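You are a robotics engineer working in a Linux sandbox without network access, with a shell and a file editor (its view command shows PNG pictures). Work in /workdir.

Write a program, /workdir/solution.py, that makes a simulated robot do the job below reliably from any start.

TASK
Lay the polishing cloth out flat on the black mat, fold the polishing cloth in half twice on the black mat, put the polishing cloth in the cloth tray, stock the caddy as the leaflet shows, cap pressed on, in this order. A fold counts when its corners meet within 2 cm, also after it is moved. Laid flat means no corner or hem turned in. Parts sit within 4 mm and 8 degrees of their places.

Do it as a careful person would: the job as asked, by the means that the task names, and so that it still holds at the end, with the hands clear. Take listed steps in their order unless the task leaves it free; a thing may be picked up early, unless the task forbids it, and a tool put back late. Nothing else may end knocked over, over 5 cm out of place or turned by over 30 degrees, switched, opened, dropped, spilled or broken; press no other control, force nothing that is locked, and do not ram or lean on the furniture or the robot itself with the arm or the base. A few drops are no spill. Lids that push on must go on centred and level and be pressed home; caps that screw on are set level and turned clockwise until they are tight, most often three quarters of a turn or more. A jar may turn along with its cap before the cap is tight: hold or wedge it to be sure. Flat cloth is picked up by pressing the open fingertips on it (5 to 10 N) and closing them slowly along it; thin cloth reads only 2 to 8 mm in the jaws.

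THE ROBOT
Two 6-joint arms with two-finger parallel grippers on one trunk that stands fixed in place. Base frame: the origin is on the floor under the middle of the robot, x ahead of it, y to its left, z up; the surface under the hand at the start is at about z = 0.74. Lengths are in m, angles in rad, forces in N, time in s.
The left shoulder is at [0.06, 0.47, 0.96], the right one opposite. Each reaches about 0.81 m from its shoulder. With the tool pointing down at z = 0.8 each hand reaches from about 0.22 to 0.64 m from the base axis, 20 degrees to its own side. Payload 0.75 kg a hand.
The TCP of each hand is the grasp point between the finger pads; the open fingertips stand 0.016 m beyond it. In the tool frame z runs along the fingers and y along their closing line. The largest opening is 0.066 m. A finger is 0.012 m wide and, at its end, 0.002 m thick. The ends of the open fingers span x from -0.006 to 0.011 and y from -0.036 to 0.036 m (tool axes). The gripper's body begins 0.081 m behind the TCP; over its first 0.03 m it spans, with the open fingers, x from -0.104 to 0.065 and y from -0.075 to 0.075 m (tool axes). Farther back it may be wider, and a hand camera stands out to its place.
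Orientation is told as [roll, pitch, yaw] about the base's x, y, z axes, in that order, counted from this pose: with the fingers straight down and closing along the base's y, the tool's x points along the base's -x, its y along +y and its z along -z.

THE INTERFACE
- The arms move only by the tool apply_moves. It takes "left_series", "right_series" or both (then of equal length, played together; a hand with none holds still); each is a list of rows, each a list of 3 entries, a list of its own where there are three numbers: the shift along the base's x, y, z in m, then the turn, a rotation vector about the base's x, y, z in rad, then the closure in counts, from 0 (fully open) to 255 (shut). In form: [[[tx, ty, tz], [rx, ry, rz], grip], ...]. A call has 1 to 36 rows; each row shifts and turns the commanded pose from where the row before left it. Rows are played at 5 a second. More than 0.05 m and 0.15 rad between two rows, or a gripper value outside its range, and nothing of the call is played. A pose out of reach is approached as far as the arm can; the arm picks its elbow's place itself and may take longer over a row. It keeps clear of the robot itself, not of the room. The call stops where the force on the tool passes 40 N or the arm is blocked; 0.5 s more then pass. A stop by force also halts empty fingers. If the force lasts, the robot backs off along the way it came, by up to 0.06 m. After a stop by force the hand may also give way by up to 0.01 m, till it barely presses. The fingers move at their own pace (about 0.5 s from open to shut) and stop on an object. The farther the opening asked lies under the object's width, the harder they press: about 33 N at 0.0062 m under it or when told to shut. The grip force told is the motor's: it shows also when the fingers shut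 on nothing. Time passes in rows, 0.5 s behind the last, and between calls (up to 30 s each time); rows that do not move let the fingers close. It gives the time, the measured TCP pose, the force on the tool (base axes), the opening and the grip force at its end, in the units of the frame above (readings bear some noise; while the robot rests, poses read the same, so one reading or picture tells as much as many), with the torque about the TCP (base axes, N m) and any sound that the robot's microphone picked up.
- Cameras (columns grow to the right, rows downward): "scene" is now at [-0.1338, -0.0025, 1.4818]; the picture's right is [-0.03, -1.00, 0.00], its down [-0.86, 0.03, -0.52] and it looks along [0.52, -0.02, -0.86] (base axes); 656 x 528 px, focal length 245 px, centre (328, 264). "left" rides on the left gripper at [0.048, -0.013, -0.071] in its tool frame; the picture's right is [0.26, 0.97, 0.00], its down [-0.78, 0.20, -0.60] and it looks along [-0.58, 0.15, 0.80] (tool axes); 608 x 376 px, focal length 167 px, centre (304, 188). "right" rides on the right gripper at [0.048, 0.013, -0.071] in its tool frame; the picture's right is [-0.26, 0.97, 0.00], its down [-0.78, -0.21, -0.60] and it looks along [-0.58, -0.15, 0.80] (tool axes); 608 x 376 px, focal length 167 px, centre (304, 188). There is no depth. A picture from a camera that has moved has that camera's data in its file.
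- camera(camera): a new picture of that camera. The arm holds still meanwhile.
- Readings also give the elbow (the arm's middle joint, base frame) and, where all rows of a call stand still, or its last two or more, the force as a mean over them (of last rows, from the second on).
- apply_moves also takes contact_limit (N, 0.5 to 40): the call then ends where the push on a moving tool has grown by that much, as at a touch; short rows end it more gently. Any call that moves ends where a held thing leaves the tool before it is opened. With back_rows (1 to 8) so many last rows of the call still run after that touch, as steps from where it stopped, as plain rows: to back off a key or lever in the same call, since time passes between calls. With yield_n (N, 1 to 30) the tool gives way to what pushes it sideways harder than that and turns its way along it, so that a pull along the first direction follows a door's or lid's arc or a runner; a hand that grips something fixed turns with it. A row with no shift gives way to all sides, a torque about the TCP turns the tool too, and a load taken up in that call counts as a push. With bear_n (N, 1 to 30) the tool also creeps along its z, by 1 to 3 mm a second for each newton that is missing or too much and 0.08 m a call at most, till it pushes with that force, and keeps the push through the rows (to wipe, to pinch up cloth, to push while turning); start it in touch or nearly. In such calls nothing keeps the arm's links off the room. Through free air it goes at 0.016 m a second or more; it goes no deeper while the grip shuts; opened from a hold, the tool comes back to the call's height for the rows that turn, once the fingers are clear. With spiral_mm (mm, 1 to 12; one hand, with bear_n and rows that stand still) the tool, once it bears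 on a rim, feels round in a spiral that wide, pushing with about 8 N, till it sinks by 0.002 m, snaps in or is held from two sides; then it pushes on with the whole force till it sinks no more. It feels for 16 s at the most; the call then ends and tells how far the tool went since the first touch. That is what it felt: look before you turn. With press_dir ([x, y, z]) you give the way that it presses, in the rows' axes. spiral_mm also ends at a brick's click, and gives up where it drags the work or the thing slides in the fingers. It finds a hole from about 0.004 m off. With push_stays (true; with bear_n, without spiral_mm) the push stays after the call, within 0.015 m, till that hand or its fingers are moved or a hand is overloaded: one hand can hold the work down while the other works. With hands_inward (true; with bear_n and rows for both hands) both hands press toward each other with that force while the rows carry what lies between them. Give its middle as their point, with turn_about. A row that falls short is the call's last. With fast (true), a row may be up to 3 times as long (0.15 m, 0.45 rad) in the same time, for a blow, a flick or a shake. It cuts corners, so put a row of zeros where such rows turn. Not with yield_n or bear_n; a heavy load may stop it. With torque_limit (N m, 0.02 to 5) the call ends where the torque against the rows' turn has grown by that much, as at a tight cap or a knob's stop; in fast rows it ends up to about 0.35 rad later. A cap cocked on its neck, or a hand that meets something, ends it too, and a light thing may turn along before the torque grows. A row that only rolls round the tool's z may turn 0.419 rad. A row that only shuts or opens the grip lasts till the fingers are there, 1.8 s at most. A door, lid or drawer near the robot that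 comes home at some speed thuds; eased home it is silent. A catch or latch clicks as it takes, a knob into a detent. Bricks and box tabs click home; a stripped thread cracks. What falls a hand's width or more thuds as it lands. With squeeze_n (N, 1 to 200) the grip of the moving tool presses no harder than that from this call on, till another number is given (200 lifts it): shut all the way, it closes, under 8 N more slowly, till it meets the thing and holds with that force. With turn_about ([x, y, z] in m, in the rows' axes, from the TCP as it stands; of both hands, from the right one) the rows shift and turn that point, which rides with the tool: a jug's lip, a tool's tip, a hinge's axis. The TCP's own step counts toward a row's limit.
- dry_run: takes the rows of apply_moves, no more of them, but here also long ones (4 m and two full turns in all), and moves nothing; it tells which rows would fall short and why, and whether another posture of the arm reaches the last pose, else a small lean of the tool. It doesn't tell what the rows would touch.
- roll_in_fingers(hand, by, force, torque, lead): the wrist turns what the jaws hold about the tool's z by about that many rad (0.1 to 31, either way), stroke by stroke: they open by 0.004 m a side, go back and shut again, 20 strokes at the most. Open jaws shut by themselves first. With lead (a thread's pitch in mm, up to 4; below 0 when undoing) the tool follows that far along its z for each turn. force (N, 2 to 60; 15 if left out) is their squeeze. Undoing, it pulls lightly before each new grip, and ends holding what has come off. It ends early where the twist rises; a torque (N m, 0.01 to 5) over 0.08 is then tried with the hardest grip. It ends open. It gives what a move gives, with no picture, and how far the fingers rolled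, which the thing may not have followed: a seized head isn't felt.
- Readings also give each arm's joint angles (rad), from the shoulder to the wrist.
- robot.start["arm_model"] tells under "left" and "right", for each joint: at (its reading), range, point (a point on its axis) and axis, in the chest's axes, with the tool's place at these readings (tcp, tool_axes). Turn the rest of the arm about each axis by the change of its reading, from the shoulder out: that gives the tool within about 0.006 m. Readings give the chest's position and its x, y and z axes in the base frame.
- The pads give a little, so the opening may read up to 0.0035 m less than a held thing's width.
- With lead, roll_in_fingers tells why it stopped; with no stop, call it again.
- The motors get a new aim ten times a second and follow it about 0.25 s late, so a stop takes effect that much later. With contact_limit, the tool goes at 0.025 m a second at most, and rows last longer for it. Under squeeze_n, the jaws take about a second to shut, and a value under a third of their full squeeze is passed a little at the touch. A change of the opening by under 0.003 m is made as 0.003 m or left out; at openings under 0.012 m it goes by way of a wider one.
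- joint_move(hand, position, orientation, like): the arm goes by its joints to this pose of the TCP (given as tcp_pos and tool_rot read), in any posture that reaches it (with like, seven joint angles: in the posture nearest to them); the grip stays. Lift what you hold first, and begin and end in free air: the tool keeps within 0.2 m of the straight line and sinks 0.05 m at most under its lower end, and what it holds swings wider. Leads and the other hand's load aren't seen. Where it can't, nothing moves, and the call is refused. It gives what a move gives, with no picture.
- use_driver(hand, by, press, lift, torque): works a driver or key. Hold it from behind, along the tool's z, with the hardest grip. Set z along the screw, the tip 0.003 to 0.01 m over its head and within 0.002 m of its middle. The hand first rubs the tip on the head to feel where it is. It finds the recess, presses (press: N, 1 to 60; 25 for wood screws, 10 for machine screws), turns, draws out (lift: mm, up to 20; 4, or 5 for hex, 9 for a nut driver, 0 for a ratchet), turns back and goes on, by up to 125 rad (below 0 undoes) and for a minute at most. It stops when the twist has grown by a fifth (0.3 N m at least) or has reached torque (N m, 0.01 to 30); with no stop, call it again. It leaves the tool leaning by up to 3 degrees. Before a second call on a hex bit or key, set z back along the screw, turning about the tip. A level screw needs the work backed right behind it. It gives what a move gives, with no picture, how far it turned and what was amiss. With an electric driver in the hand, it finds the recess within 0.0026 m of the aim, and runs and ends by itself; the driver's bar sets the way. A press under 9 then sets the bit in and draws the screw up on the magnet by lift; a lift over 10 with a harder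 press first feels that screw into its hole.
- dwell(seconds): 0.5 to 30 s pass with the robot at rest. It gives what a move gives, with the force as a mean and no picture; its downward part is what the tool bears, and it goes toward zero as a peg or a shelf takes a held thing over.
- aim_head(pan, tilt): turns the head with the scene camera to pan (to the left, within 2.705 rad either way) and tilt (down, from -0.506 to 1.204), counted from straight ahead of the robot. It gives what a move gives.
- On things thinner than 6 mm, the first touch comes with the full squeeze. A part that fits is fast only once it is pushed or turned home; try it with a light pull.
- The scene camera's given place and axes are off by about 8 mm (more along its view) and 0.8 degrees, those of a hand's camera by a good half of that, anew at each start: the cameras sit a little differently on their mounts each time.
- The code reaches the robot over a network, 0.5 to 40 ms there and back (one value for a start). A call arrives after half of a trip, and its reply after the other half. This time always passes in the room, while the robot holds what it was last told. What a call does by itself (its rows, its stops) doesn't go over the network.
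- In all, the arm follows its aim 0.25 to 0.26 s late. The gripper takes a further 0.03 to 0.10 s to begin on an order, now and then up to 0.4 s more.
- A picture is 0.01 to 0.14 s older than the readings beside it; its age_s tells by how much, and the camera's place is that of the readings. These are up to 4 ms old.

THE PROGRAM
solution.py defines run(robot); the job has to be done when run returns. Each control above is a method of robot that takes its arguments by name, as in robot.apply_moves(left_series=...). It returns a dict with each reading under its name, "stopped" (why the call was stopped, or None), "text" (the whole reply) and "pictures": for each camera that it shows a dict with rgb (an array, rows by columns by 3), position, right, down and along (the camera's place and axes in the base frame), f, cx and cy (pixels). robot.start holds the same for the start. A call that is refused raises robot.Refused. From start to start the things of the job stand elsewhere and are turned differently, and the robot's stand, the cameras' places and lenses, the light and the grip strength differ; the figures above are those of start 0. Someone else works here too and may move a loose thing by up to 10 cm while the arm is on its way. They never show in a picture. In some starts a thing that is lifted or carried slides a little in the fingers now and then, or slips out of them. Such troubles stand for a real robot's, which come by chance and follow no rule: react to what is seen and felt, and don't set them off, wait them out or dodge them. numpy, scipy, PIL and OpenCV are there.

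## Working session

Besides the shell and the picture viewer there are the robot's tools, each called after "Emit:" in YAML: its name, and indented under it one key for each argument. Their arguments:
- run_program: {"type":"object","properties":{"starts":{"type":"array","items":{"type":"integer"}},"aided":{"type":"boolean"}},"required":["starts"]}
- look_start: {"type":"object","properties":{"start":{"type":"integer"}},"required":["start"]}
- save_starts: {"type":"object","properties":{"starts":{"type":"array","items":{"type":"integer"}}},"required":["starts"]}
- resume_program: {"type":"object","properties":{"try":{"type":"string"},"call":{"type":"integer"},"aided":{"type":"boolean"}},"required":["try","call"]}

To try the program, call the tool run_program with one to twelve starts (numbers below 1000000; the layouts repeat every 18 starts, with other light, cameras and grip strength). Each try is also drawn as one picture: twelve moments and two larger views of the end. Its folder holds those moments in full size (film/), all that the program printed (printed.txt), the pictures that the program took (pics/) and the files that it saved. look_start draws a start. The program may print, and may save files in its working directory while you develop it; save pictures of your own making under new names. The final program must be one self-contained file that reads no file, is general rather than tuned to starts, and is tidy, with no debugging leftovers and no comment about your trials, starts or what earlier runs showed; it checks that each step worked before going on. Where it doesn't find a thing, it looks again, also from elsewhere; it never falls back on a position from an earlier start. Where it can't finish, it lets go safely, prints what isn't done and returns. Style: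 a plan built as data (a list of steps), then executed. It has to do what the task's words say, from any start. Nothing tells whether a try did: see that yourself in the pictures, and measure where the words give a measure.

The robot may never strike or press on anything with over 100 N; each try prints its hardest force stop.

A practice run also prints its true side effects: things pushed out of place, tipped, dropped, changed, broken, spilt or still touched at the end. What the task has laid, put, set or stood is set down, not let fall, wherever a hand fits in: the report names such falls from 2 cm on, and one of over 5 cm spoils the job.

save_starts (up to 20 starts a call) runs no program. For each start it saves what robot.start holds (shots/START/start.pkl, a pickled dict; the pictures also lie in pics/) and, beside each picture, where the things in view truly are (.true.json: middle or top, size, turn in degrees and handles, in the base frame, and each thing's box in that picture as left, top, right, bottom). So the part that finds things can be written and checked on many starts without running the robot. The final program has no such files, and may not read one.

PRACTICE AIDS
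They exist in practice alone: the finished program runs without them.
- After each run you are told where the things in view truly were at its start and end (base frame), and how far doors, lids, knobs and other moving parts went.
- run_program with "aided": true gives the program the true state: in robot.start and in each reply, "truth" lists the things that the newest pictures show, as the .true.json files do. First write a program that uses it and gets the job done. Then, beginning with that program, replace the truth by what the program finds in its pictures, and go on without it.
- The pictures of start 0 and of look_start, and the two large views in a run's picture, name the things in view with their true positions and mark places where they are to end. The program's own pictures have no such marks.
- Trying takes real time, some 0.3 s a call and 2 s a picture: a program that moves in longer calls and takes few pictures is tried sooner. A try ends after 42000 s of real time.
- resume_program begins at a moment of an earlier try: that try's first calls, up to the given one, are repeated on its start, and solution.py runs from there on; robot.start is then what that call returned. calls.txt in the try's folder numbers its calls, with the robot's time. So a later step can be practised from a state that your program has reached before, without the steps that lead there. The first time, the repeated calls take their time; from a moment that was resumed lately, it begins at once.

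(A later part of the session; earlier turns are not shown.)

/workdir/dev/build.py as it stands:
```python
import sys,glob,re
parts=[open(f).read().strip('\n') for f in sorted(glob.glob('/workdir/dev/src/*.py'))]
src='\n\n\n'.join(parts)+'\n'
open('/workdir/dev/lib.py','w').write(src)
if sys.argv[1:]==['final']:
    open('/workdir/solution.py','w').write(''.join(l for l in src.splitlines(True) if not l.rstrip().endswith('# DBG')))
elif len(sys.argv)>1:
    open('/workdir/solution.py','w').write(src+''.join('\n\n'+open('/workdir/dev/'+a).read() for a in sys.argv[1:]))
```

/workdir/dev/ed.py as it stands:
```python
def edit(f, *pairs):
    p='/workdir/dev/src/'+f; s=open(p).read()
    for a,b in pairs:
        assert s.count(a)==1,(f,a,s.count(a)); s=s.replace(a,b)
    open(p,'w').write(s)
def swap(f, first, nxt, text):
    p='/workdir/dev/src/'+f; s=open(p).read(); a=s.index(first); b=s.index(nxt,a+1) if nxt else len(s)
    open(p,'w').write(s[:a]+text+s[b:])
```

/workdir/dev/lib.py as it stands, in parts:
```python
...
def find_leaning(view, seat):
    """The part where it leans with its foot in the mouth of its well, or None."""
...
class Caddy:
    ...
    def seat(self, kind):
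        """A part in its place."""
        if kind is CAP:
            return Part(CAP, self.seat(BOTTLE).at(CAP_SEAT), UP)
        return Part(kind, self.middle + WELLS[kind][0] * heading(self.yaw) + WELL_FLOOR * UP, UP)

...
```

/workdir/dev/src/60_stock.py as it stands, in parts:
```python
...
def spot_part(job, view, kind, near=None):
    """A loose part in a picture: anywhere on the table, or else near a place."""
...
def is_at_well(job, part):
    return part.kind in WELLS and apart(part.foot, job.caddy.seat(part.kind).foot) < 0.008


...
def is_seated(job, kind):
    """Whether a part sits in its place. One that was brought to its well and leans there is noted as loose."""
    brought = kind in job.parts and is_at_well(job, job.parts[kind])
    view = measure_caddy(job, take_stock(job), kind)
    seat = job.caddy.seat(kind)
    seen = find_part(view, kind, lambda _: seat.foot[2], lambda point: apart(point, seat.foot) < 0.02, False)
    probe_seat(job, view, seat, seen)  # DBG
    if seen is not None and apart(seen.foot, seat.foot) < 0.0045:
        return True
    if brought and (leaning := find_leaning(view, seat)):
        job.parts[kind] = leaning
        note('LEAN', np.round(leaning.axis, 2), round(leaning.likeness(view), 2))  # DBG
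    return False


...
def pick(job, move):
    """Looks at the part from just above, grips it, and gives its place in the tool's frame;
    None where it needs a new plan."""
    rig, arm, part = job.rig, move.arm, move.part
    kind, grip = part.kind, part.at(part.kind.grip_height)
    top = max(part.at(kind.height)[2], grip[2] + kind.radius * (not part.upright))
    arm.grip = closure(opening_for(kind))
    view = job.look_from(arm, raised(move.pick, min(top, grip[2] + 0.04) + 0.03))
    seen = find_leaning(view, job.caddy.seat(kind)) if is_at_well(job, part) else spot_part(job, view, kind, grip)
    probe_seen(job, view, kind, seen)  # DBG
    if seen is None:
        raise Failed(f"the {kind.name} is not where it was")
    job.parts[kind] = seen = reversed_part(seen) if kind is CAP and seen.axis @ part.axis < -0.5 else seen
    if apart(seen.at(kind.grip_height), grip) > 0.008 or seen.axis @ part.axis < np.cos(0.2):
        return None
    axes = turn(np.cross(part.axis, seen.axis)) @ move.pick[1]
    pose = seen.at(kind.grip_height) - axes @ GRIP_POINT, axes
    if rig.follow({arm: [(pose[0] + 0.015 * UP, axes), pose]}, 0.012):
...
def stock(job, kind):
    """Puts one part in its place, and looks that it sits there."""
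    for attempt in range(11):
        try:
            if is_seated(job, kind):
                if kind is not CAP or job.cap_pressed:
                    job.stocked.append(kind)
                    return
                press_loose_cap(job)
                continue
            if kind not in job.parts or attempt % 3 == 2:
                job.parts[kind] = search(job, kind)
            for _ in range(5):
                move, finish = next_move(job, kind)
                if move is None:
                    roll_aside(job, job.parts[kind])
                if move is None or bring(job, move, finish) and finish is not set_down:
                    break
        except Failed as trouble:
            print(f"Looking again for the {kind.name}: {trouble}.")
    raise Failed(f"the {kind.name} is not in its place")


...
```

View /workdir/v/a.png

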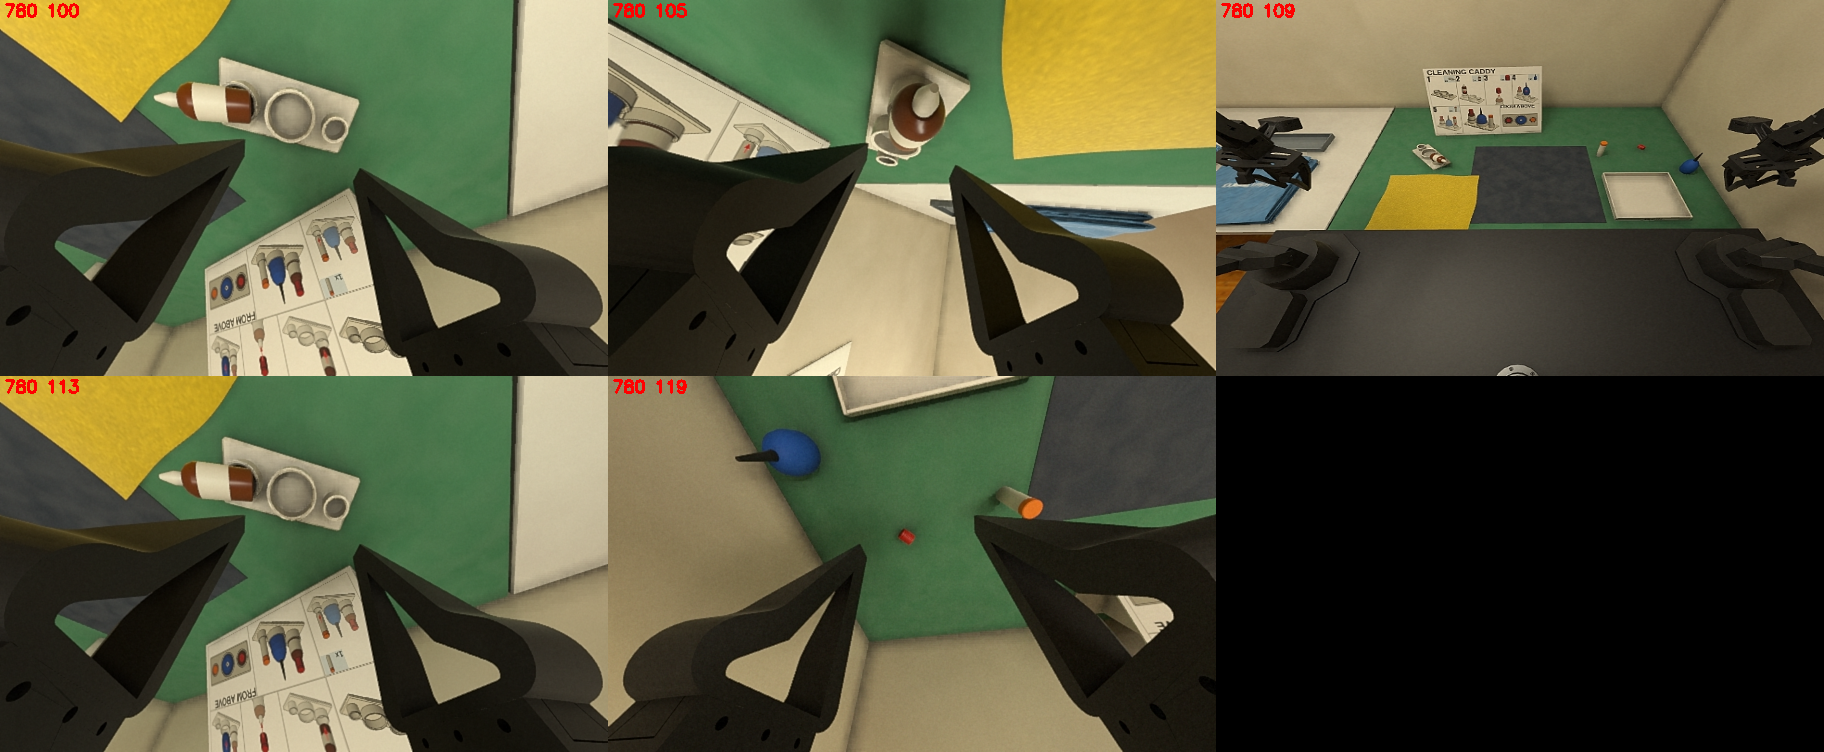

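```bash
cd /workdir/dev && python3 - <<'E'
from ed import *
edit('60_stock.py',
('''    seen = find_leaning(view, job.caddy.seat(kind)) if is_at_well(job, part) else spot_part(job, view, kind, grip)
''','''    if is_at_well(job, part):
        seen = find_leaning(view, job.caddy.seat(kind)) or part
    else:
        seen = spot_part(job, view, kind, grip)
'''),
("if kind not in job.parts or attempt % 3 == 2:","if kind not in job.parts or attempt % 3 == 2 and not is_at_well(job, job.parts[kind]):"))
E
sed -i "s/^MODES = .*/MODES = [('tilt', .8, -.004), ('tilt', .8, -.004), ('tilt', .7, -.005), ('tilt', .85, -.006)]/" x75.py
cd ..; rm -f v/lock*; python3 dev/build.py dbg.py xh.py xc.py x75.py
```

```text
(no output)
```

Emit:
run_program:
  starts: [780,775,778,784]
  aided: true

```text
start 780: the program ran to its end; ended at 185 s after 129 calls; force stops 0; side effects: none; picture: runs/190_start780/film.png
truly, at the start (base frame, m): polishing cloth middle [0.333, 0.284, 0.739], its own corners [[0.195, 0.444, 0.712], [0.194, 0.141, 0.707], [0.476, 0.131, 0.744], [0.481, 0.433, 0.741]], 100% lying open; black mat top [0.455, -0.05, 0.742], turned -90.0 degrees; cloth tray top [0.365, -0.395, 0.744], turned -90.0 degrees; cleaning caddy middle [0.591, 0.314, 0.756], turned 40.0 degrees; dropper bottle middle [0.611, -0.399, 0.78], turned -141.0 degrees; dust blower middle [0.501, -0.579, 0.797], turned -57.0 degrees; swab tube middle [0.602, -0.299, 0.78], turned -66.0 degrees; dropper cap middle [0.647, -0.464, 0.75], turned -48.0 degrees; cloth tray middle [0.365, -0.395, 0.752], turned -90.0 degrees
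truly, at the end (base frame, m): polishing cloth middle [0.333, 0.284, 0.739], its own corners [[0.195, 0.444, 0.712], [0.194, 0.141, 0.707], [0.476, 0.131, 0.744], [0.481, 0.433, 0.741]], 100% lying open; black mat top [0.455, -0.05, 0.742], turned -90.0 degrees; cloth tray top [0.365, -0.395, 0.744], turned -90.0 degrees; cleaning caddy middle [0.591, 0.314, 0.756], turned 40.0 degrees; dropper bottle middle [0.549, 0.281, 0.792], turned -100.0 degrees; dust blower middle [0.501, -0.579, 0.797], turned -57.0 degrees; swab tube middle [0.602, -0.299, 0.78], turned -66.0 degrees; dropper cap middle [0.647, -0.464, 0.75], turned -48.0 degrees; leaflet middle [0.849, 0.119, 0.873], turned -87.0 degrees; cloth tray middle [0.365, -0.395, 0.752], turned -90.0 degrees
('tilt', 0.8, -0.004) | IS@42 0 [611, -399, 780] 0 | LEAN [-0.54 -0.77  0.34] 0.89 | IS@84 0 [534, 262, 791] 70 | IS@129 1 [549, 281, 792] 0

start 775: the program ran to its end; ended at 184 s after 127 calls; force stops 0; side effects: none; picture: runs/190_start775/film.png
truly, at the start (base frame, m): polishing cloth middle [0.363, 0.262, 0.742], its own corners [[0.219, 0.43, 0.741], [0.197, 0.129, 0.738], [0.5, 0.102, 0.744], [0.522, 0.401, 0.741]], 100% lying open; black mat top [0.455, -0.05, 0.742], turned -90.0 degrees; cloth tray top [0.397, -0.404, 0.744], turned -90.0 degrees; cleaning caddy middle [0.551, 0.267, 0.756], turned -114.0 degrees; dropper bottle middle [0.555, -0.472, 0.78], turned 18.0 degrees; dust blower middle [0.697, -0.512, 0.797], turned 58.0 degrees; swab tube middle [0.541, -0.601, 0.78], turned 134.0 degrees; dropper cap middle [0.569, -0.357, 0.75], turned -67.0 degrees; cloth tray middle [0.397, -0.404, 0.752], turned -90.0 degrees
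truly, at the end (base frame, m): polishing cloth middle [0.363, 0.262, 0.742], its own corners [[0.219, 0.43, 0.741], [0.197, 0.129, 0.738], [0.5, 0.102, 0.744], [0.522, 0.401, 0.741]], 100% lying open; black mat top [0.455, -0.05, 0.742], turned -90.0 degrees; cloth tray top [0.397, -0.404, 0.744], turned -90.0 degrees; cleaning caddy middle [0.551, 0.267, 0.756], turned -114.0 degrees; dropper bottle middle [0.573, 0.317, 0.792], turned 66.0 degrees; dust blower middle [0.697, -0.512, 0.797], turned 58.0 degrees; swab tube middle [0.541, -0.601, 0.78], turned 134.0 degrees; dropper cap middle [0.569, -0.357, 0.75], turned -67.0 degrees; leaflet middle [0.819, 0.251, 0.873], turned -81.0 degrees; cloth tray middle [0.397, -0.404, 0.752], turned -90.0 degrees
('tilt', 0.85, -0.006) | IS@42 0 [555, -472, 780] 0 | LEAN [-0.33 -0.82  0.47] 0.91 | IS@82 0 [562, 295, 790] 73 | IS@127 1 [573, 317, 792] 0

start 778: the program ran to its end; ended at 180 s after 134 calls; force stops 0; side effects: none; picture: runs/190_start778/film.png
truly, at the start (base frame, m): polishing cloth middle [0.359, 0.364, 0.74], its own corners [[0.184, 0.476, 0.708], [0.245, 0.184, 0.741], [0.538, 0.256, 0.742], [0.463, 0.548, 0.741]], 100% lying open; black mat top [0.455, -0.05, 0.742], turned -90.0 degrees; cloth tray top [0.405, -0.406, 0.744], turned -100.0 degrees; cleaning caddy middle [0.551, 0.295, 0.756], turned 95.0 degrees; dropper bottle middle [0.582, -0.495, 0.78], turned 120.0 degrees; dust blower middle [0.616, -0.421, 0.797], turned -32.0 degrees; swab tube middle [0.551, -0.568, 0.78], turned 48.0 degrees; dropper cap middle [0.608, -0.346, 0.75], turned 62.0 degrees; cloth tray middle [0.405, -0.406, 0.752], turned -100.0 degrees
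truly, at the end (base frame, m): polishing cloth middle [0.359, 0.364, 0.74], its own corners [[0.185, 0.476, 0.708], [0.245, 0.184, 0.741], [0.538, 0.256, 0.741], [0.463, 0.548, 0.741]], 100% lying open; black mat top [0.455, -0.05, 0.742], turned -90.0 degrees; cloth tray top [0.405, -0.406, 0.744], turned -100.0 degrees; cleaning caddy middle [0.551, 0.295, 0.757], turned 95.0 degrees; dropper bottle middle [0.556, 0.242, 0.792], turned 140.0 degrees; dust blower middle [0.616, -0.421, 0.797], turned -32.0 degrees; swab tube middle [0.551, -0.568, 0.78], turned 48.0 degrees; dropper cap middle [0.608, -0.346, 0.75], turned 62.0 degrees; leaflet middle [0.846, 0.193, 0.873], turned -84.0 degrees; cloth tray middle [0.405, -0.406, 0.752], turned -100.0 degrees
('tilt', 0.8, -0.004) | IS@42 0 [582, -495, 780] 0 | LEAN [-0.83 -0.25  0.5 ] 0.86 | IS@86 0 [534, 235, 789] 81 | IS@134 1 [556, 242, 792] 0

start 784: the program ran to its end; ended at 216 s after 156 calls; force stops 0; side effects: none; picture: runs/190_start784/film.png
truly, at the start (base frame, m): polishing cloth middle [0.418, 0.292, 0.743], its own corners [[0.298, 0.476, 0.741], [0.238, 0.181, 0.741], [0.534, 0.117, 0.744], [0.588, 0.389, 0.744]], 100% lying open; black mat top [0.455, -0.05, 0.742], turned -90.0 degrees; cloth tray top [0.408, -0.408, 0.744], turned -95.0 degrees; cleaning caddy middle [0.598, 0.298, 0.756], turned 126.0 degrees; dropper bottle middle [0.617, -0.411, 0.78], turned 164.0 degrees; dust blower middle [0.481, -0.591, 0.797], turned -20.0 degrees; swab tube middle [0.666, -0.576, 0.78], turned 98.0 degrees; dropper cap middle [0.685, -0.323, 0.75], turned 83.0 degrees; cloth tray middle [0.408, -0.408, 0.752], turned -95.0 degrees
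truly, at the end (base frame, m): polishing cloth middle [0.418, 0.292, 0.743], its own corners [[0.298, 0.476, 0.741], [0.238, 0.181, 0.741], [0.534, 0.117, 0.744], [0.588, 0.389, 0.744]], 100% lying open; black mat top [0.455, -0.05, 0.742], turned -90.0 degrees; cloth tray top [0.408, -0.408, 0.744], turned -95.0 degrees; cleaning caddy middle [0.598, 0.298, 0.756], turned 126.0 degrees; dropper bottle middle [0.629, 0.256, 0.792], turned 72.0 degrees; dust blower middle [0.481, -0.591, 0.797], turned -20.0 degrees; swab tube middle [0.666, -0.576, 0.78], turned 98.0 degrees; dropper cap middle [0.685, -0.323, 0.75], turned 83.0 degrees; leaflet middle [0.824, 0.108, 0.873], turned -88.0 degrees; cloth tray middle [0.408, -0.408, 0.752], turned -95.0 degrees
   [call 146 stopped: stopped in row 10 (left hand): it sank and bears again, or is held from two sides; the commanded pose is now the measured one]
('tilt', 0.7, -0.005) | IS@62 0 [617, -411, 780] 0 | LEAN [-0.4   0.8   0.44] 0.93 | IS@109 0 [617, 276, 790] 73 | SPIRAL [2, -1, 0] | IS@156 1 [629, 256, 792] 0
```

```bash
cd /workdir/dev && python3 - <<'E'
from ed import *
edit('60_stock.py',
("    brought = kind in job.parts and is_at_well(job, job.parts[kind])\n","    brought = job.caddy is not None and kind in job.parts and is_at_well(job, job.parts[kind])\n"))
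E
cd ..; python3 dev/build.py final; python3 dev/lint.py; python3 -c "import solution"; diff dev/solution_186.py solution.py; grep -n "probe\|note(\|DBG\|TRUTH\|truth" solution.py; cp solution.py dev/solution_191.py
```

```text
lines 2663 long: []
blank runs [] trailing []
unused locals set_down {'held'}
unused locals put_cap_on {'held'}
4c4
< from dataclasses import dataclass
---
> from dataclasses import dataclass, replace
1754a1755,1756
> # A lying bottle that is seen from behind hides its shoulder.
> BOTTLE_BY_FOOT = replace(BOTTLE, mark=slice(0, 2))
1903a1906,1915
> def find_leaning(view, seat):
>     """The part where it leans with its foot in the mouth of its well, or None."""
>     kind, mouth, steps = seat.kind, seat.at(WELL_RIM - WELL_FLOOR), np.linspace(-1.3, 1.3, 27)
>     mark = replace(kind, profile=kind.profile[kind.mark])
>     axes = [turn(np.array([a, b, 0.0])) @ UP for a in steps for b in steps if np.hypot(a, b) < 1.35]
>     parts = [Part(kind, mouth + out * axis, axis) for axis in axes for out in (-0.008, -0.004, 0.0, 0.004, 0.008)]
>     marked = [(likeness, part) for part in parts if (likeness := replace(part, kind=mark).likeness(view)) > 0.4]
>     return max([(1.3, None)] + [(likeness + part.likeness(view), part) for likeness, part in marked], key=first_item)[1]
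> 
> 
2039,2040c2051,2054
<         ways = [(bearing(part.axis) + pitch * LEAN_STEP + skew, pitch, roll, 10 * abs(skew) + 6 * bool(roll))
<                 for pitch in (0, 18) for skew in (-0.5, -0.25, 0.0, 0.25, 0.5) for roll in (0.0, -most, most)]
---
>         rise = round(np.arcsin(part.axis[2]) / LEAN_STEP)
>         ways = [(bearing(part.axis) + way + skew, pitch, roll, 10 * abs(skew) + 6 * bool(roll))
>                 for way, pitch in ((0.0, rise), (np.pi, 18 - rise))
>                 for skew in (-0.5, -0.25, 0.0, 0.25, 0.5) for roll in (0.0, -most, most)]
2173c2187,2194
<     return find_part(view, kind, lambda point: floor_at(job, point), allowed)
---
>     for sought in (BOTTLE, BOTTLE_BY_FOOT) if kind is BOTTLE and near is not None else (kind,):
>         if part := find_part(view, sought, partial(floor_at, job), allowed):
>             return replace(part, kind=kind)
>     return None
> 
> 
> def is_at_well(job, part):
>     return part.kind in WELLS and apart(part.foot, job.caddy.seat(part.kind).foot) < 0.008
2224a2246,2247
>     """Whether a part sits in its place. One that was brought to its well and leans there is noted as loose."""
>     brought = job.caddy is not None and kind in job.parts and is_at_well(job, job.parts[kind])
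2228c2251,2255
<     return seen is not None and apart(seen.foot, seat.foot) < 0.0045
---
>     if seen is not None and apart(seen.foot, seat.foot) < 0.0045:
>         return True
>     if brought and (leaning := find_leaning(view, seat)):
>         job.parts[kind] = leaning
>     return False
2265c2292
<     top = part.at(kind.height)[2] if part.upright else grip[2] + kind.radius
---
>     top = max(part.at(kind.height)[2], grip[2] + kind.radius * (not part.upright))
2268c2295,2298
<     seen = spot_part(job, view, kind, grip)
---
>     if is_at_well(job, part):
>         seen = find_leaning(view, job.caddy.seat(kind)) or part
>     else:
>         seen = spot_part(job, view, kind, grip)
2440c2470
<             if kind not in job.parts or attempt % 3 == 2:
---
>             if kind not in job.parts or attempt % 3 == 2 and not is_at_well(job, job.parts[kind]):
```

Emit:
run_program:
  starts: [819,820,821,822,823,824,825,826,827,828,829,830]

```text
start 819: the program ran to its end; ended at 766 s after 492 calls; force stops 0; side effects: none; picture: runs/191_start819/film.png
truly, at the start (base frame, m): polishing cloth middle [0.35, 0.335, 0.74], its own corners [[0.223, 0.517, 0.741], [0.19, 0.22, 0.706], [0.468, 0.161, 0.743], [0.521, 0.458, 0.741]], 100% lying open; black mat top [0.455, -0.05, 0.742], turned -90.0 degrees; cloth tray top [0.394, -0.402, 0.744], turned -95.0 degrees; cleaning caddy middle [0.578, 0.24, 0.756], turned -138.0 degrees; dropper bottle middle [0.579, -0.333, 0.78], turned -178.0 degrees; dust blower middle [0.579, -0.467, 0.797], turned 62.0 degrees; swab tube middle [0.652, -0.556, 0.78], turned -134.0 degrees; dropper cap middle [0.582, -0.547, 0.75], turned -125.0 degrees; cloth tray middle [0.394, -0.402, 0.752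], turned -95.0 degrees
truly, at the end (base frame, m): polishing cloth middle [0.395, -0.408, 0.749], its own corners [[0.328, -0.325, 0.75], [0.337, -0.33, 0.745], [0.337, -0.325, 0.747], [0.337, -0.322, 0.749]], 26% lying open; black mat top [0.455, -0.05, 0.742], turned -90.0 degrees; cloth tray top [0.394, -0.402, 0.744], turned -95.0 degrees; cleaning caddy middle [0.579, 0.24, 0.756], turned -138.0 degrees; dropper bottle middle [0.617, 0.275, 0.792], turned -178.0 degrees; dust blower middle [0.577, 0.236, 0.809], turned 106.0 degrees; swab tube middle [0.535, 0.201, 0.792], turned -108.0 degrees; dropper cap middle [0.617, 0.275, 0.826], turned 15.0 degrees; cloth tray middle [0.394, -0.402, 0.752], turned -95.0 degrees
All done.

start 820: the program ran to its end; ended at 807 s after 526 calls; force stops 0; side effects: none; picture: runs/191_start820/film.png
truly, at the start (base frame, m): polishing cloth middle [0.418, 0.292, 0.743], its own corners [[0.298, 0.476, 0.741], [0.238, 0.181, 0.741], [0.534, 0.117, 0.744], [0.588, 0.389, 0.744]], 100% lying open; black mat top [0.455, -0.05, 0.742], turned -90.0 degrees; cloth tray top [0.408, -0.408, 0.744], turned -95.0 degrees; cleaning caddy middle [0.598, 0.298, 0.756], turned 126.0 degrees; dropper bottle middle [0.617, -0.411, 0.78], turned 164.0 degrees; dust blower middle [0.481, -0.591, 0.797], turned -20.0 degrees; swab tube middle [0.666, -0.576, 0.78], turned 98.0 degrees; dropper cap middle [0.685, -0.323, 0.75], turned 83.0 degrees; cloth tray middle [0.408, -0.408, 0.752], turned -95.0 degrees
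truly, at the end (base frame, m): polishing cloth middle [0.412, -0.406, 0.749], its own corners [[0.36, -0.325, 0.749], [0.346, -0.332, 0.745], [0.347, -0.328, 0.747], [0.343, -0.329, 0.748]], 26% lying open; black mat top [0.455, -0.05, 0.742], turned -90.0 degrees; cloth tray top [0.408, -0.408, 0.744], turned -95.0 degrees; cleaning caddy middle [0.598, 0.298, 0.756], turned 126.0 degrees; dropper bottle middle [0.629, 0.256, 0.792], turned 163.0 degrees; dust blower middle [0.595, 0.3, 0.809], turned -77.0 degrees; swab tube middle [0.564, 0.346, 0.792], turned 158.0 degrees; dropper cap middle [0.629, 0.256, 0.826], turned 137.0 degrees; cloth tray middle [0.408, -0.408, 0.752], turned -95.0 degrees
Looking again for the dropper cap: the cap is not where it was.
All done.

start 821: the program ran to its end; ended at 800 s after 516 calls; force stops 0; side effects: none; picture: runs/191_start821/film.png
truly, at the start (base frame, m): polishing cloth middle [0.35, 0.292, 0.74], its own corners [[0.216, 0.469, 0.741], [0.188, 0.169, 0.713], [0.475, 0.123, 0.742], [0.516, 0.422, 0.741]], 100% lying open; black mat top [0.455, -0.1, 0.742], turned -90.0 degrees; cloth tray top [0.373, -0.461, 0.744], turned -88.0 degrees; cleaning caddy middle [0.615, 0.242, 0.756], turned -178.0 degrees; dropper bottle middle [0.527, -0.577, 0.78], turned 100.0 degrees; dust blower middle [0.695, -0.478, 0.797], turned -38.0 degrees; swab tube middle [0.597, -0.456, 0.78], turned -54.0 degrees; dropper cap middle [0.632, -0.402, 0.75], turned -170.0 degrees; cloth tray middle [0.373, -0.461, 0.752], turned -88.0 degrees
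truly, at the end (base frame, m): polishing cloth middle [0.378, -0.463, 0.749], its own corners [[0.305, -0.393, 0.75], [0.304, -0.398, 0.745], [0.303, -0.393, 0.747], [0.301, -0.393, 0.749]], 26% lying open; black mat top [0.455, -0.1, 0.742], turned -90.0 degrees; cloth tray top [0.373, -0.461, 0.744], turned -88.0 degrees; cleaning caddy middle [0.615, 0.243, 0.756], turned -178.0 degrees; dropper bottle middle [0.668, 0.244, 0.792], turned 101.0 degrees; dust blower middle [0.611, 0.243, 0.809], turned 8.0 degrees; swab tube middle [0.556, 0.241, 0.792], turned -47.0 degrees; dropper cap middle [0.668, 0.244, 0.826], turned 13.0 degrees; cloth tray middle [0.373, -0.461, 0.752], turned -88.0 degrees
All done.

start 822: the program ran to its end; ended at 771 s after 506 calls; force stops 0; side effects: none; picture: runs/191_start822/film.png
truly, at the start (base frame, m): polishing cloth middle [0.349, 0.283, 0.74], its own corners [[0.189, 0.424, 0.716], [0.208, 0.123, 0.741], [0.51, 0.147, 0.742], [0.481, 0.448, 0.741]], 100% lying open; black mat top [0.455, -0.1, 0.742], turned -90.0 degrees; cloth tray top [0.368, -0.452, 0.744], turned -88.0 degrees; cleaning caddy middle [0.593, 0.322, 0.756], turned -171.0 degrees; dropper bottle middle [0.646, -0.459, 0.78], turned 123.0 degrees; dust blower middle [0.528, -0.578, 0.797], turned 176.0 degrees; swab tube middle [0.45, -0.627, 0.78], turned -31.0 degrees; dropper cap middle [0.686, -0.524, 0.75], turned -96.0 degrees; cloth tray middle [0.368, -0.452, 0.752], turned -88.0 degrees
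truly, at the end (base frame, m): polishing cloth middle [0.374, -0.442, 0.749], its own corners [[0.305, -0.37, 0.75], [0.301, -0.374, 0.745], [0.298, -0.37, 0.747], [0.303, -0.368, 0.749]], 26% lying open; black mat top [0.455, -0.1, 0.742], turned -90.0 degrees; cloth tray top [0.368, -0.452, 0.744], turned -88.0 degrees; cleaning caddy middle [0.593, 0.322, 0.756], turned -171.0 degrees; dropper bottle middle [0.646, 0.33, 0.792], turned 124.0 degrees; dust blower middle [0.59, 0.321, 0.809], turned -139.0 degrees; swab tube middle [0.536, 0.313, 0.792], turned -1.0 degrees; dropper cap middle [0.646, 0.33, 0.826], turned 15.0 degrees; cloth tray middle [0.368, -0.452, 0.752], turned -88.0 degrees
All done.

start 823: the program ran to its end; ended at 1134 s after 746 calls; force stops 0; side effects: none; picture: runs/191_start823/film.png
truly, at the start (base frame, m): polishing cloth middle [0.355, 0.367, 0.74], its own corners [[0.24, 0.557, 0.741], [0.191, 0.264, 0.702], [0.462, 0.185, 0.742], [0.533, 0.479, 0.741]], 100% lying open; black mat top [0.455, -0.05, 0.742], turned -90.0 degrees; cloth tray top [0.408, -0.308, 0.745], turned 87.0 degrees; cleaning caddy middle [0.537, 0.284, 0.756], turned -101.0 degrees; dropper bottle middle [0.512, -0.464, 0.78], turned 158.0 degrees; dust blower middle [0.656, -0.552, 0.797], turned 6.0 degrees; swab tube middle [0.441, -0.505, 0.78], turned -87.0 degrees; dropper cap middle [0.684, -0.435, 0.75], turned 91.0 degrees; cloth tray middle [0.408, -0.308, 0.753], turned 87.0 degrees
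truly, at the end (base frame, m): polishing cloth middle [0.416, -0.305, 0.751], its own corners [[0.357, -0.224, 0.756], [0.359, -0.229, 0.747], [0.352, -0.227, 0.751], [0.351, -0.224, 0.752]], 27% lying open; black mat top [0.455, -0.05, 0.742], turned -90.0 degrees; cloth tray top [0.408, -0.308, 0.745], turned 87.0 degrees; cleaning caddy middle [0.538, 0.282, 0.756], turned -102.0 degrees; dropper bottle middle [0.55, 0.333, 0.792], turned 158.0 degrees; dust blower middle [0.538, 0.278, 0.809], turned 21.0 degrees; swab tube middle [0.525, 0.225, 0.792], turned -88.0 degrees; dropper cap middle [0.55, 0.333, 0.826], turned 180.0 degrees; cloth tray middle [0.408, -0.308, 0.753], turned 87.0 degrees
Could not turn the halved cloth: the halved cloth has not turned with the fingers.
Could not put the caddy back: the caddy is not where it was.
All done.

start 824: the program ran to its end; ended at 814 s after 539 calls; force stops 0; side effects: none; picture: runs/191_start824/film.png
truly, at the start (base frame, m): polishing cloth middle [0.339, 0.299, 0.74], its own corners [[0.195, 0.463, 0.726], [0.191, 0.161, 0.712], [0.479, 0.142, 0.745], [0.492, 0.444, 0.741]], 100% lying open; black mat top [0.455, -0.05, 0.742], turned -90.0 degrees; cloth tray top [0.373, -0.397, 0.744], turned -94.0 degrees; cleaning caddy middle [0.558, 0.228, 0.757], turned 66.0 degrees; dropper bottle middle [0.442, -0.601, 0.78], turned -68.0 degrees; dust blower middle [0.59, -0.461, 0.797], turned 141.0 degrees; swab tube middle [0.623, -0.374, 0.78], turned 97.0 degrees; dropper cap middle [0.529, -0.528, 0.75], turned -117.0 degrees; cloth tray middle [0.373, -0.397, 0.752], turned -94.0 degrees
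truly, at the end (base frame, m): polishing cloth middle [0.371, -0.399, 0.749], its own corners [[0.309, -0.315, 0.753], [0.305, -0.321, 0.745], [0.307, -0.319, 0.748], [0.311, -0.321, 0.75]], 26% lying open; black mat top [0.455, -0.05, 0.742], turned -90.0 degrees; cloth tray top [0.373, -0.397, 0.744], turned -94.0 degrees; cleaning caddy middle [0.56, 0.228, 0.757], turned 65.0 degrees; dropper bottle middle [0.538, 0.18, 0.794], turned -173.0 degrees; dust blower middle [0.562, 0.233, 0.81], turned 145.0 degrees; swab tube middle [0.584, 0.282, 0.793], turned 97.0 degrees; dropper cap middle [0.538, 0.181, 0.828], turned -15.0 degrees; cloth tray middle [0.373, -0.397, 0.752], turned -94.0 degrees
All done.

start 825: the program ran to its end; ended at 808 s after 506 calls; force stops 0; side effects: none; picture: runs/191_start825/film.png
truly, at the start (base frame, m): polishing cloth middle [0.346, 0.282, 0.74], its own corners [[0.213, 0.46, 0.741], [0.192, 0.161, 0.704], [0.47, 0.111, 0.744], [0.513, 0.411, 0.741]], 100% lying open; black mat top [0.455, -0.05, 0.742], turned -90.0 degrees; cloth tray top [0.393, -0.436, 0.744], turned -88.0 degrees; cleaning caddy middle [0.597, 0.25, 0.756], turned 102.0 degrees; dropper bottle middle [0.652, -0.333, 0.78], turned -154.0 degrees; dust blower middle [0.711, -0.5, 0.797], turned -66.0 degrees; swab tube middle [0.629, -0.405, 0.78], turned 26.0 degrees; dropper cap middle [0.553, -0.335, 0.75], turned 77.0 degrees; cloth tray middle [0.393, -0.436, 0.752], turned -88.0 degrees
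truly, at the end (base frame, m): polishing cloth middle [0.4, -0.428, 0.749], its own corners [[0.325, -0.357, 0.75], [0.332, -0.358, 0.745], [0.33, -0.355, 0.747], [0.334, -0.349, 0.749]], 26% lying open; black mat top [0.455, -0.05, 0.742], turned -90.0 degrees; cloth tray top [0.393, -0.436, 0.744], turned -88.0 degrees; cleaning caddy middle [0.593, 0.252, 0.756], turned 104.0 degrees; dropper bottle middle [0.607, 0.2, 0.792], turned -122.0 degrees; dust blower middle [0.591, 0.256, 0.809], turned 8.0 degrees; swab tube middle [0.578, 0.308, 0.792], turned 25.0 degrees; dropper cap middle [0.607, 0.2, 0.826], turned 122.0 degrees; cloth tray middle [0.393, -0.436, 0.752], turned -88.0 degrees
All done.

start 826: the program ran to its end; ended at 753 s after 503 calls; force stops 0; side effects: none; picture: runs/191_start826/film.png
truly, at the start (base frame, m): polishing cloth middle [0.349, 0.298, 0.741], its own corners [[0.213, 0.473, 0.741], [0.188, 0.173, 0.714], [0.477, 0.131, 0.744], [0.514, 0.428, 0.741]], 100% lying open; black mat top [0.455, -0.05, 0.742], turned -90.0 degrees; cloth tray top [0.378, -0.414, 0.744], turned -90.0 degrees; cleaning caddy middle [0.566, 0.367, 0.756], turned -122.0 degrees; dropper bottle middle [0.564, -0.343, 0.78], turned -120.0 degrees; dust blower middle [0.555, -0.435, 0.797], turned -102.0 degrees; swab tube middle [0.662, -0.397, 0.78], turned -64.0 degrees; dropper cap middle [0.672, -0.5, 0.75], turned 95.0 degrees
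truly, at the end (base frame, m): polishing cloth middle [0.378, -0.409, 0.75], its own corners [[0.3, -0.341, 0.749], [0.314, -0.33, 0.745], [0.312, -0.33, 0.748], [0.314, -0.333, 0.749]], 27% lying open; black mat top [0.455, -0.05, 0.742], turned -90.0 degrees; cloth tray top [0.378, -0.414, 0.744], turned -90.0 degrees; cleaning caddy middle [0.566, 0.367, 0.756], turned -122.0 degrees; dropper bottle middle [0.594, 0.411, 0.792], turned -119.0 degrees; dust blower middle [0.561, 0.364, 0.811], turned -41.0 degrees; swab tube middle [0.535, 0.318, 0.792], turned -65.0 degrees; dropper cap middle [0.594, 0.411, 0.826], turned 165.0 degrees; cloth tray middle [0.378, -0.414, 0.752], turned -90.0 degrees
All done.

start 827: the program ran to its end; ended at 2358 s after 1360 calls; force stops 0; side effects: none; picture: runs/191_start827/film.png
truly, at the start (base frame, m): polishing cloth middle [0.363, 0.294, 0.754], its own corners [[0.311, 0.366, 0.741], [0.277, 0.201, 0.745], [0.458, 0.208, 0.755], [0.456, 0.375, 0.741]], 37% lying open; black mat top [0.455, -0.05, 0.742], turned -90.0 degrees; cloth tray top [0.405, -0.427, 0.744], turned -105.0 degrees; cleaning caddy middle [0.559, 0.204, 0.757], turned 107.0 degrees; dropper bottle middle [0.753, -0.406, 0.78], turned -103.0 degrees; dust blower middle [0.599, -0.289, 0.797], turned 49.0 degrees; swab tube middle [0.665, -0.5, 0.78], turned 71.0 degrees; dropper cap middle [0.749, -0.347, 0.75], turned 21.0 degrees; cloth tray middle [0.405, -0.427, 0.752], turned -105.0 degrees
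truly, at the end (base frame, m): polishing cloth middle [0.419, -0.059, 0.744], its own corners [[0.252, 0.075, 0.743], [0.329, -0.166, 0.744], [0.574, -0.185, 0.748], [0.534, 0.087, 0.743]], 96% lying open; black mat top [0.455, -0.05, 0.742], turned -90.0 degrees; cloth tray top [0.405, -0.427, 0.744], turned -105.0 degrees; cleaning caddy middle [0.56, 0.205, 0.757], turned 107.0 degrees; dropper bottle middle [0.575, 0.156, 0.794], turned -92.0 degrees; dust blower middle [0.559, 0.209, 0.811], turned 81.0 degrees; swab tube middle [0.542, 0.262, 0.793], turned 64.0 degrees; dropper cap middle [0.575, 0.156, 0.828], turned 128.0 degrees; cloth tray middle [0.405, -0.427, 0.752], turned -105.0 degrees
Could not turn the halved cloth: the cloth's corners do not meet.
Could not lay the cloth out flat: the cloth does not lie flat.
Could not lay the cloth out flat: the cloth does not lie flat.
Could not lay the cloth out flat: the cloth does not lie flat.
Not done: lay the cloth out flat; make room for folding; fold the cloth in half; turn the halved cloth; fold the cloth in half again; put the cloth in the tray; keep the folds true in the tray.

start 828: the program ran to its end; ended at 891 s after 592 calls; force stops 0; side effects: none; picture: runs/191_start828/film.png
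truly, at the start (base frame, m): polishing cloth middle [0.363, 0.294, 0.754], its own corners [[0.311, 0.366, 0.741], [0.277, 0.201, 0.745], [0.458, 0.208, 0.755], [0.456, 0.375, 0.741]], 37% lying open; black mat top [0.455, -0.05, 0.742], turned -90.0 degrees; cloth tray top [0.365, -0.395, 0.744], turned -90.0 degrees; cleaning caddy middle [0.516, 0.227, 0.757], turned -81.0 degrees; dropper bottle middle [0.533, -0.288, 0.78], turned 96.0 degrees; dust blower middle [0.644, -0.338, 0.797], turned 45.0 degrees; swab tube middle [0.545, -0.378, 0.78], turned -37.0 degrees; dropper cap middle [0.367, -0.574, 0.75], turned 5.0 degrees; cloth tray middle [0.365, -0.395, 0.752], turned -90.0 degrees
truly, at the end (base frame, m): polishing cloth middle [0.369, -0.395, 0.75], its own corners [[0.298, -0.324, 0.753], [0.3, -0.321, 0.745], [0.3, -0.32, 0.751], [0.304, -0.323, 0.752]], 26% lying open; black mat top [0.455, -0.05, 0.742], turned -90.0 degrees; cloth tray top [0.365, -0.395, 0.744], turned -90.0 degrees; cleaning caddy middle [0.515, 0.225, 0.757], turned -83.0 degrees; dropper bottle middle [0.508, 0.279, 0.792], turned 94.0 degrees; dust blower middle [0.516, 0.221, 0.811], turned 59.0 degrees; swab tube middle [0.522, 0.168, 0.794], turned -34.0 degrees; dropper cap middle [0.508, 0.279, 0.826], turned 157.0 degrees; cloth tray middle [0.365, -0.395, 0.752], turned -90.0 degrees
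Looking again for the dropper cap: the cap is not where it was.
All done.

start 829: the program ran to its end; ended at 783 s after 509 calls; force stops 0; side effects: none; picture: runs/191_start829/film.png
truly, at the start (base frame, m): polishing cloth middle [0.363, 0.262, 0.742], its own corners [[0.219, 0.43, 0.741], [0.197, 0.129, 0.738], [0.5, 0.102, 0.744], [0.522, 0.401, 0.741]], 100% lying open; black mat top [0.455, -0.05, 0.742], turned -90.0 degrees; cloth tray top [0.397, -0.404, 0.744], turned -90.0 degrees; cleaning caddy middle [0.551, 0.267, 0.756], turned -114.0 degrees; dropper bottle middle [0.555, -0.472, 0.78], turned 18.0 degrees; dust blower middle [0.697, -0.512, 0.797], turned 58.0 degrees; swab tube middle [0.541, -0.601, 0.78], turned 134.0 degrees; dropper cap middle [0.569, -0.357, 0.75], turned -67.0 degrees; cloth tray middle [0.397, -0.404, 0.752], turned -90.0 degrees
truly, at the end (base frame, m): polishing cloth middle [0.399, -0.396, 0.75], its own corners [[0.339, -0.321, 0.75], [0.332, -0.322, 0.745], [0.33, -0.319, 0.747], [0.332, -0.321, 0.749]], 27% lying open; black mat top [0.455, -0.05, 0.742], turned -90.0 degrees; cloth tray top [0.397, -0.404, 0.744], turned -90.0 degrees; cleaning caddy middle [0.551, 0.27, 0.756], turned -113.0 degrees; dropper bottle middle [0.572, 0.319, 0.792], turned 21.0 degrees; dust blower middle [0.549, 0.267, 0.809], turned 104.0 degrees; swab tube middle [0.529, 0.217, 0.792], turned -150.0 degrees; dropper cap middle [0.572, 0.319, 0.826], turned -1.0 degrees; cloth tray middle [0.397, -0.404, 0.752], turned -90.0 degrees
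Looking again for the dropper cap: the dropper cap is not where it was.
All done.

start 830: the program ran to its end; ended at 994 s after 627 calls; force stops 0; side effects: none; picture: runs/191_start830/film.png
truly, at the start (base frame, m): polishing cloth middle [0.363, 0.294, 0.754], its own corners [[0.311, 0.366, 0.741], [0.277, 0.201, 0.745], [0.458, 0.208, 0.755], [0.456, 0.375, 0.741]], 37% lying open; black mat top [0.455, -0.05, 0.742], turned -90.0 degrees; cloth tray top [0.396, -0.436, 0.744], turned -90.0 degrees; cleaning caddy middle [0.557, 0.181, 0.757], turned -103.0 degrees; dropper bottle middle [0.67, -0.318, 0.78], turned 177.0 degrees; dust blower middle [0.609, -0.573, 0.797], turned 76.0 degrees; swab tube middle [0.404, -0.581, 0.78], turned -71.0 degrees; dropper cap middle [0.636, -0.372, 0.75], turned -178.0 degrees; cloth tray middle [0.396, -0.436, 0.752], turned -90.0 degrees
truly, at the end (base frame, m): polishing cloth middle [0.403, -0.43, 0.749], its own corners [[0.323, -0.367, 0.749], [0.338, -0.356, 0.745], [0.335, -0.351, 0.751], [0.333, -0.358, 0.75]], 28% lying open; black mat top [0.455, -0.05, 0.742], turned -90.0 degrees; cloth tray top [0.396, -0.436, 0.744], turned -90.0 degrees; cleaning caddy middle [0.56, 0.18, 0.757], turned -110.0 degrees; dropper bottle middle [0.578, 0.23, 0.792], turned -179.0 degrees; dust blower middle [0.559, 0.177, 0.811], turned -119.0 degrees; swab tube middle [0.541, 0.126, 0.795], turned -41.0 degrees; dropper cap middle [0.578, 0.231, 0.826], turned 145.0 degrees; cloth tray middle [0.396, -0.436, 0.752], turned -90.0 degrees
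Looking again for the dust blower: a part slipped out of the fingers.
All done.
```

```bash
cd /workdir && cmp solution.py runs/191_start830/solution.py && echo same; python3 -c "
import numpy as np,itertools
c=np.array([[0.323,-0.367,0.749],[0.338,-0.356,0.745],[0.335,-0.351,0.751],[0.333,-0.358,0.75]]);print(max(np.linalg.norm(a-b) for a,b in itertools.combinations(c,2)))"
```

```text
same
0.0200997512422418
```

View /workdir/runs/191_start827/film.png

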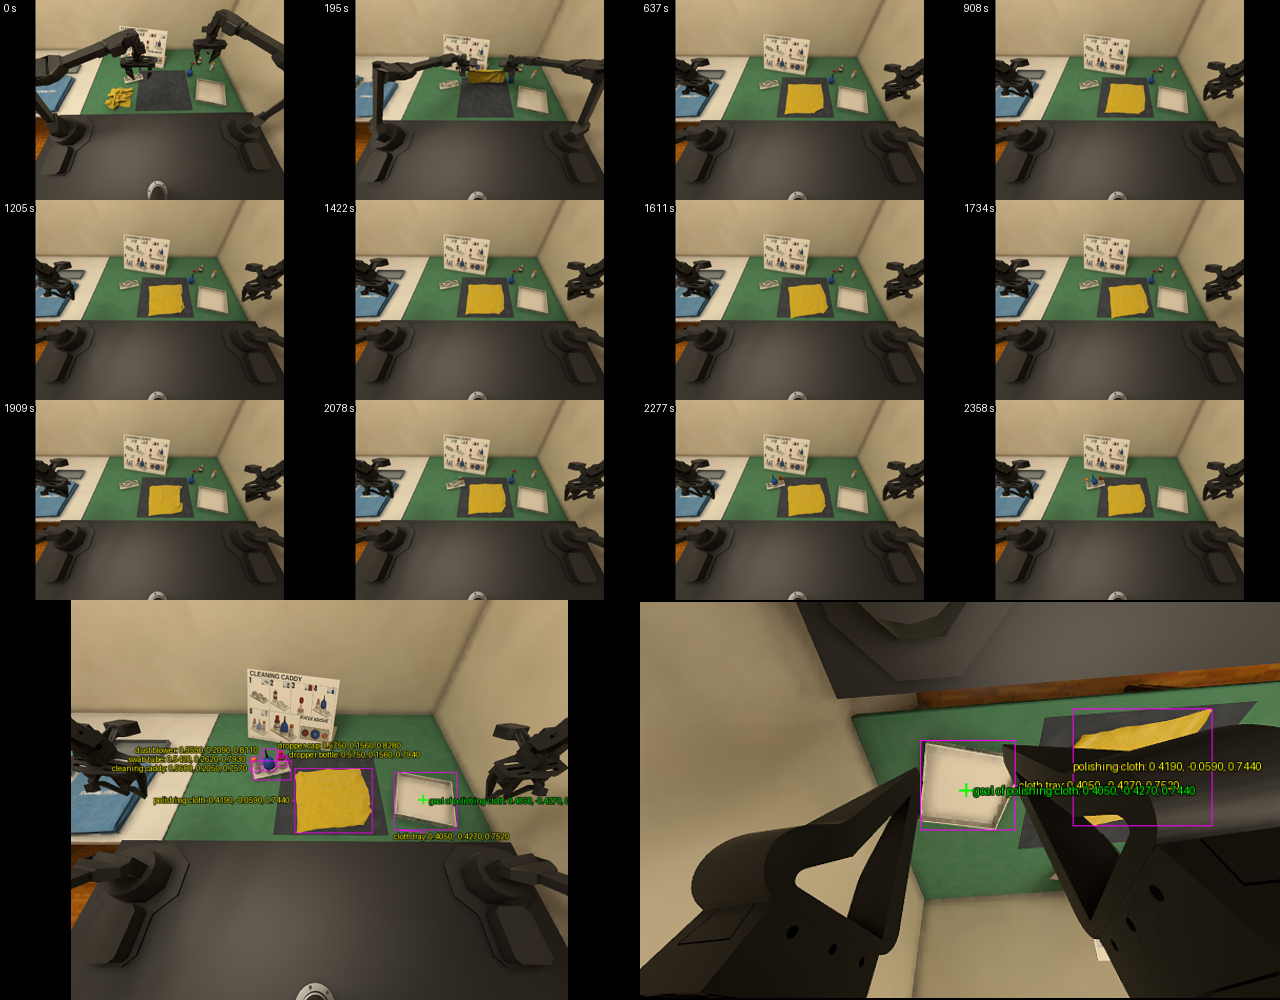

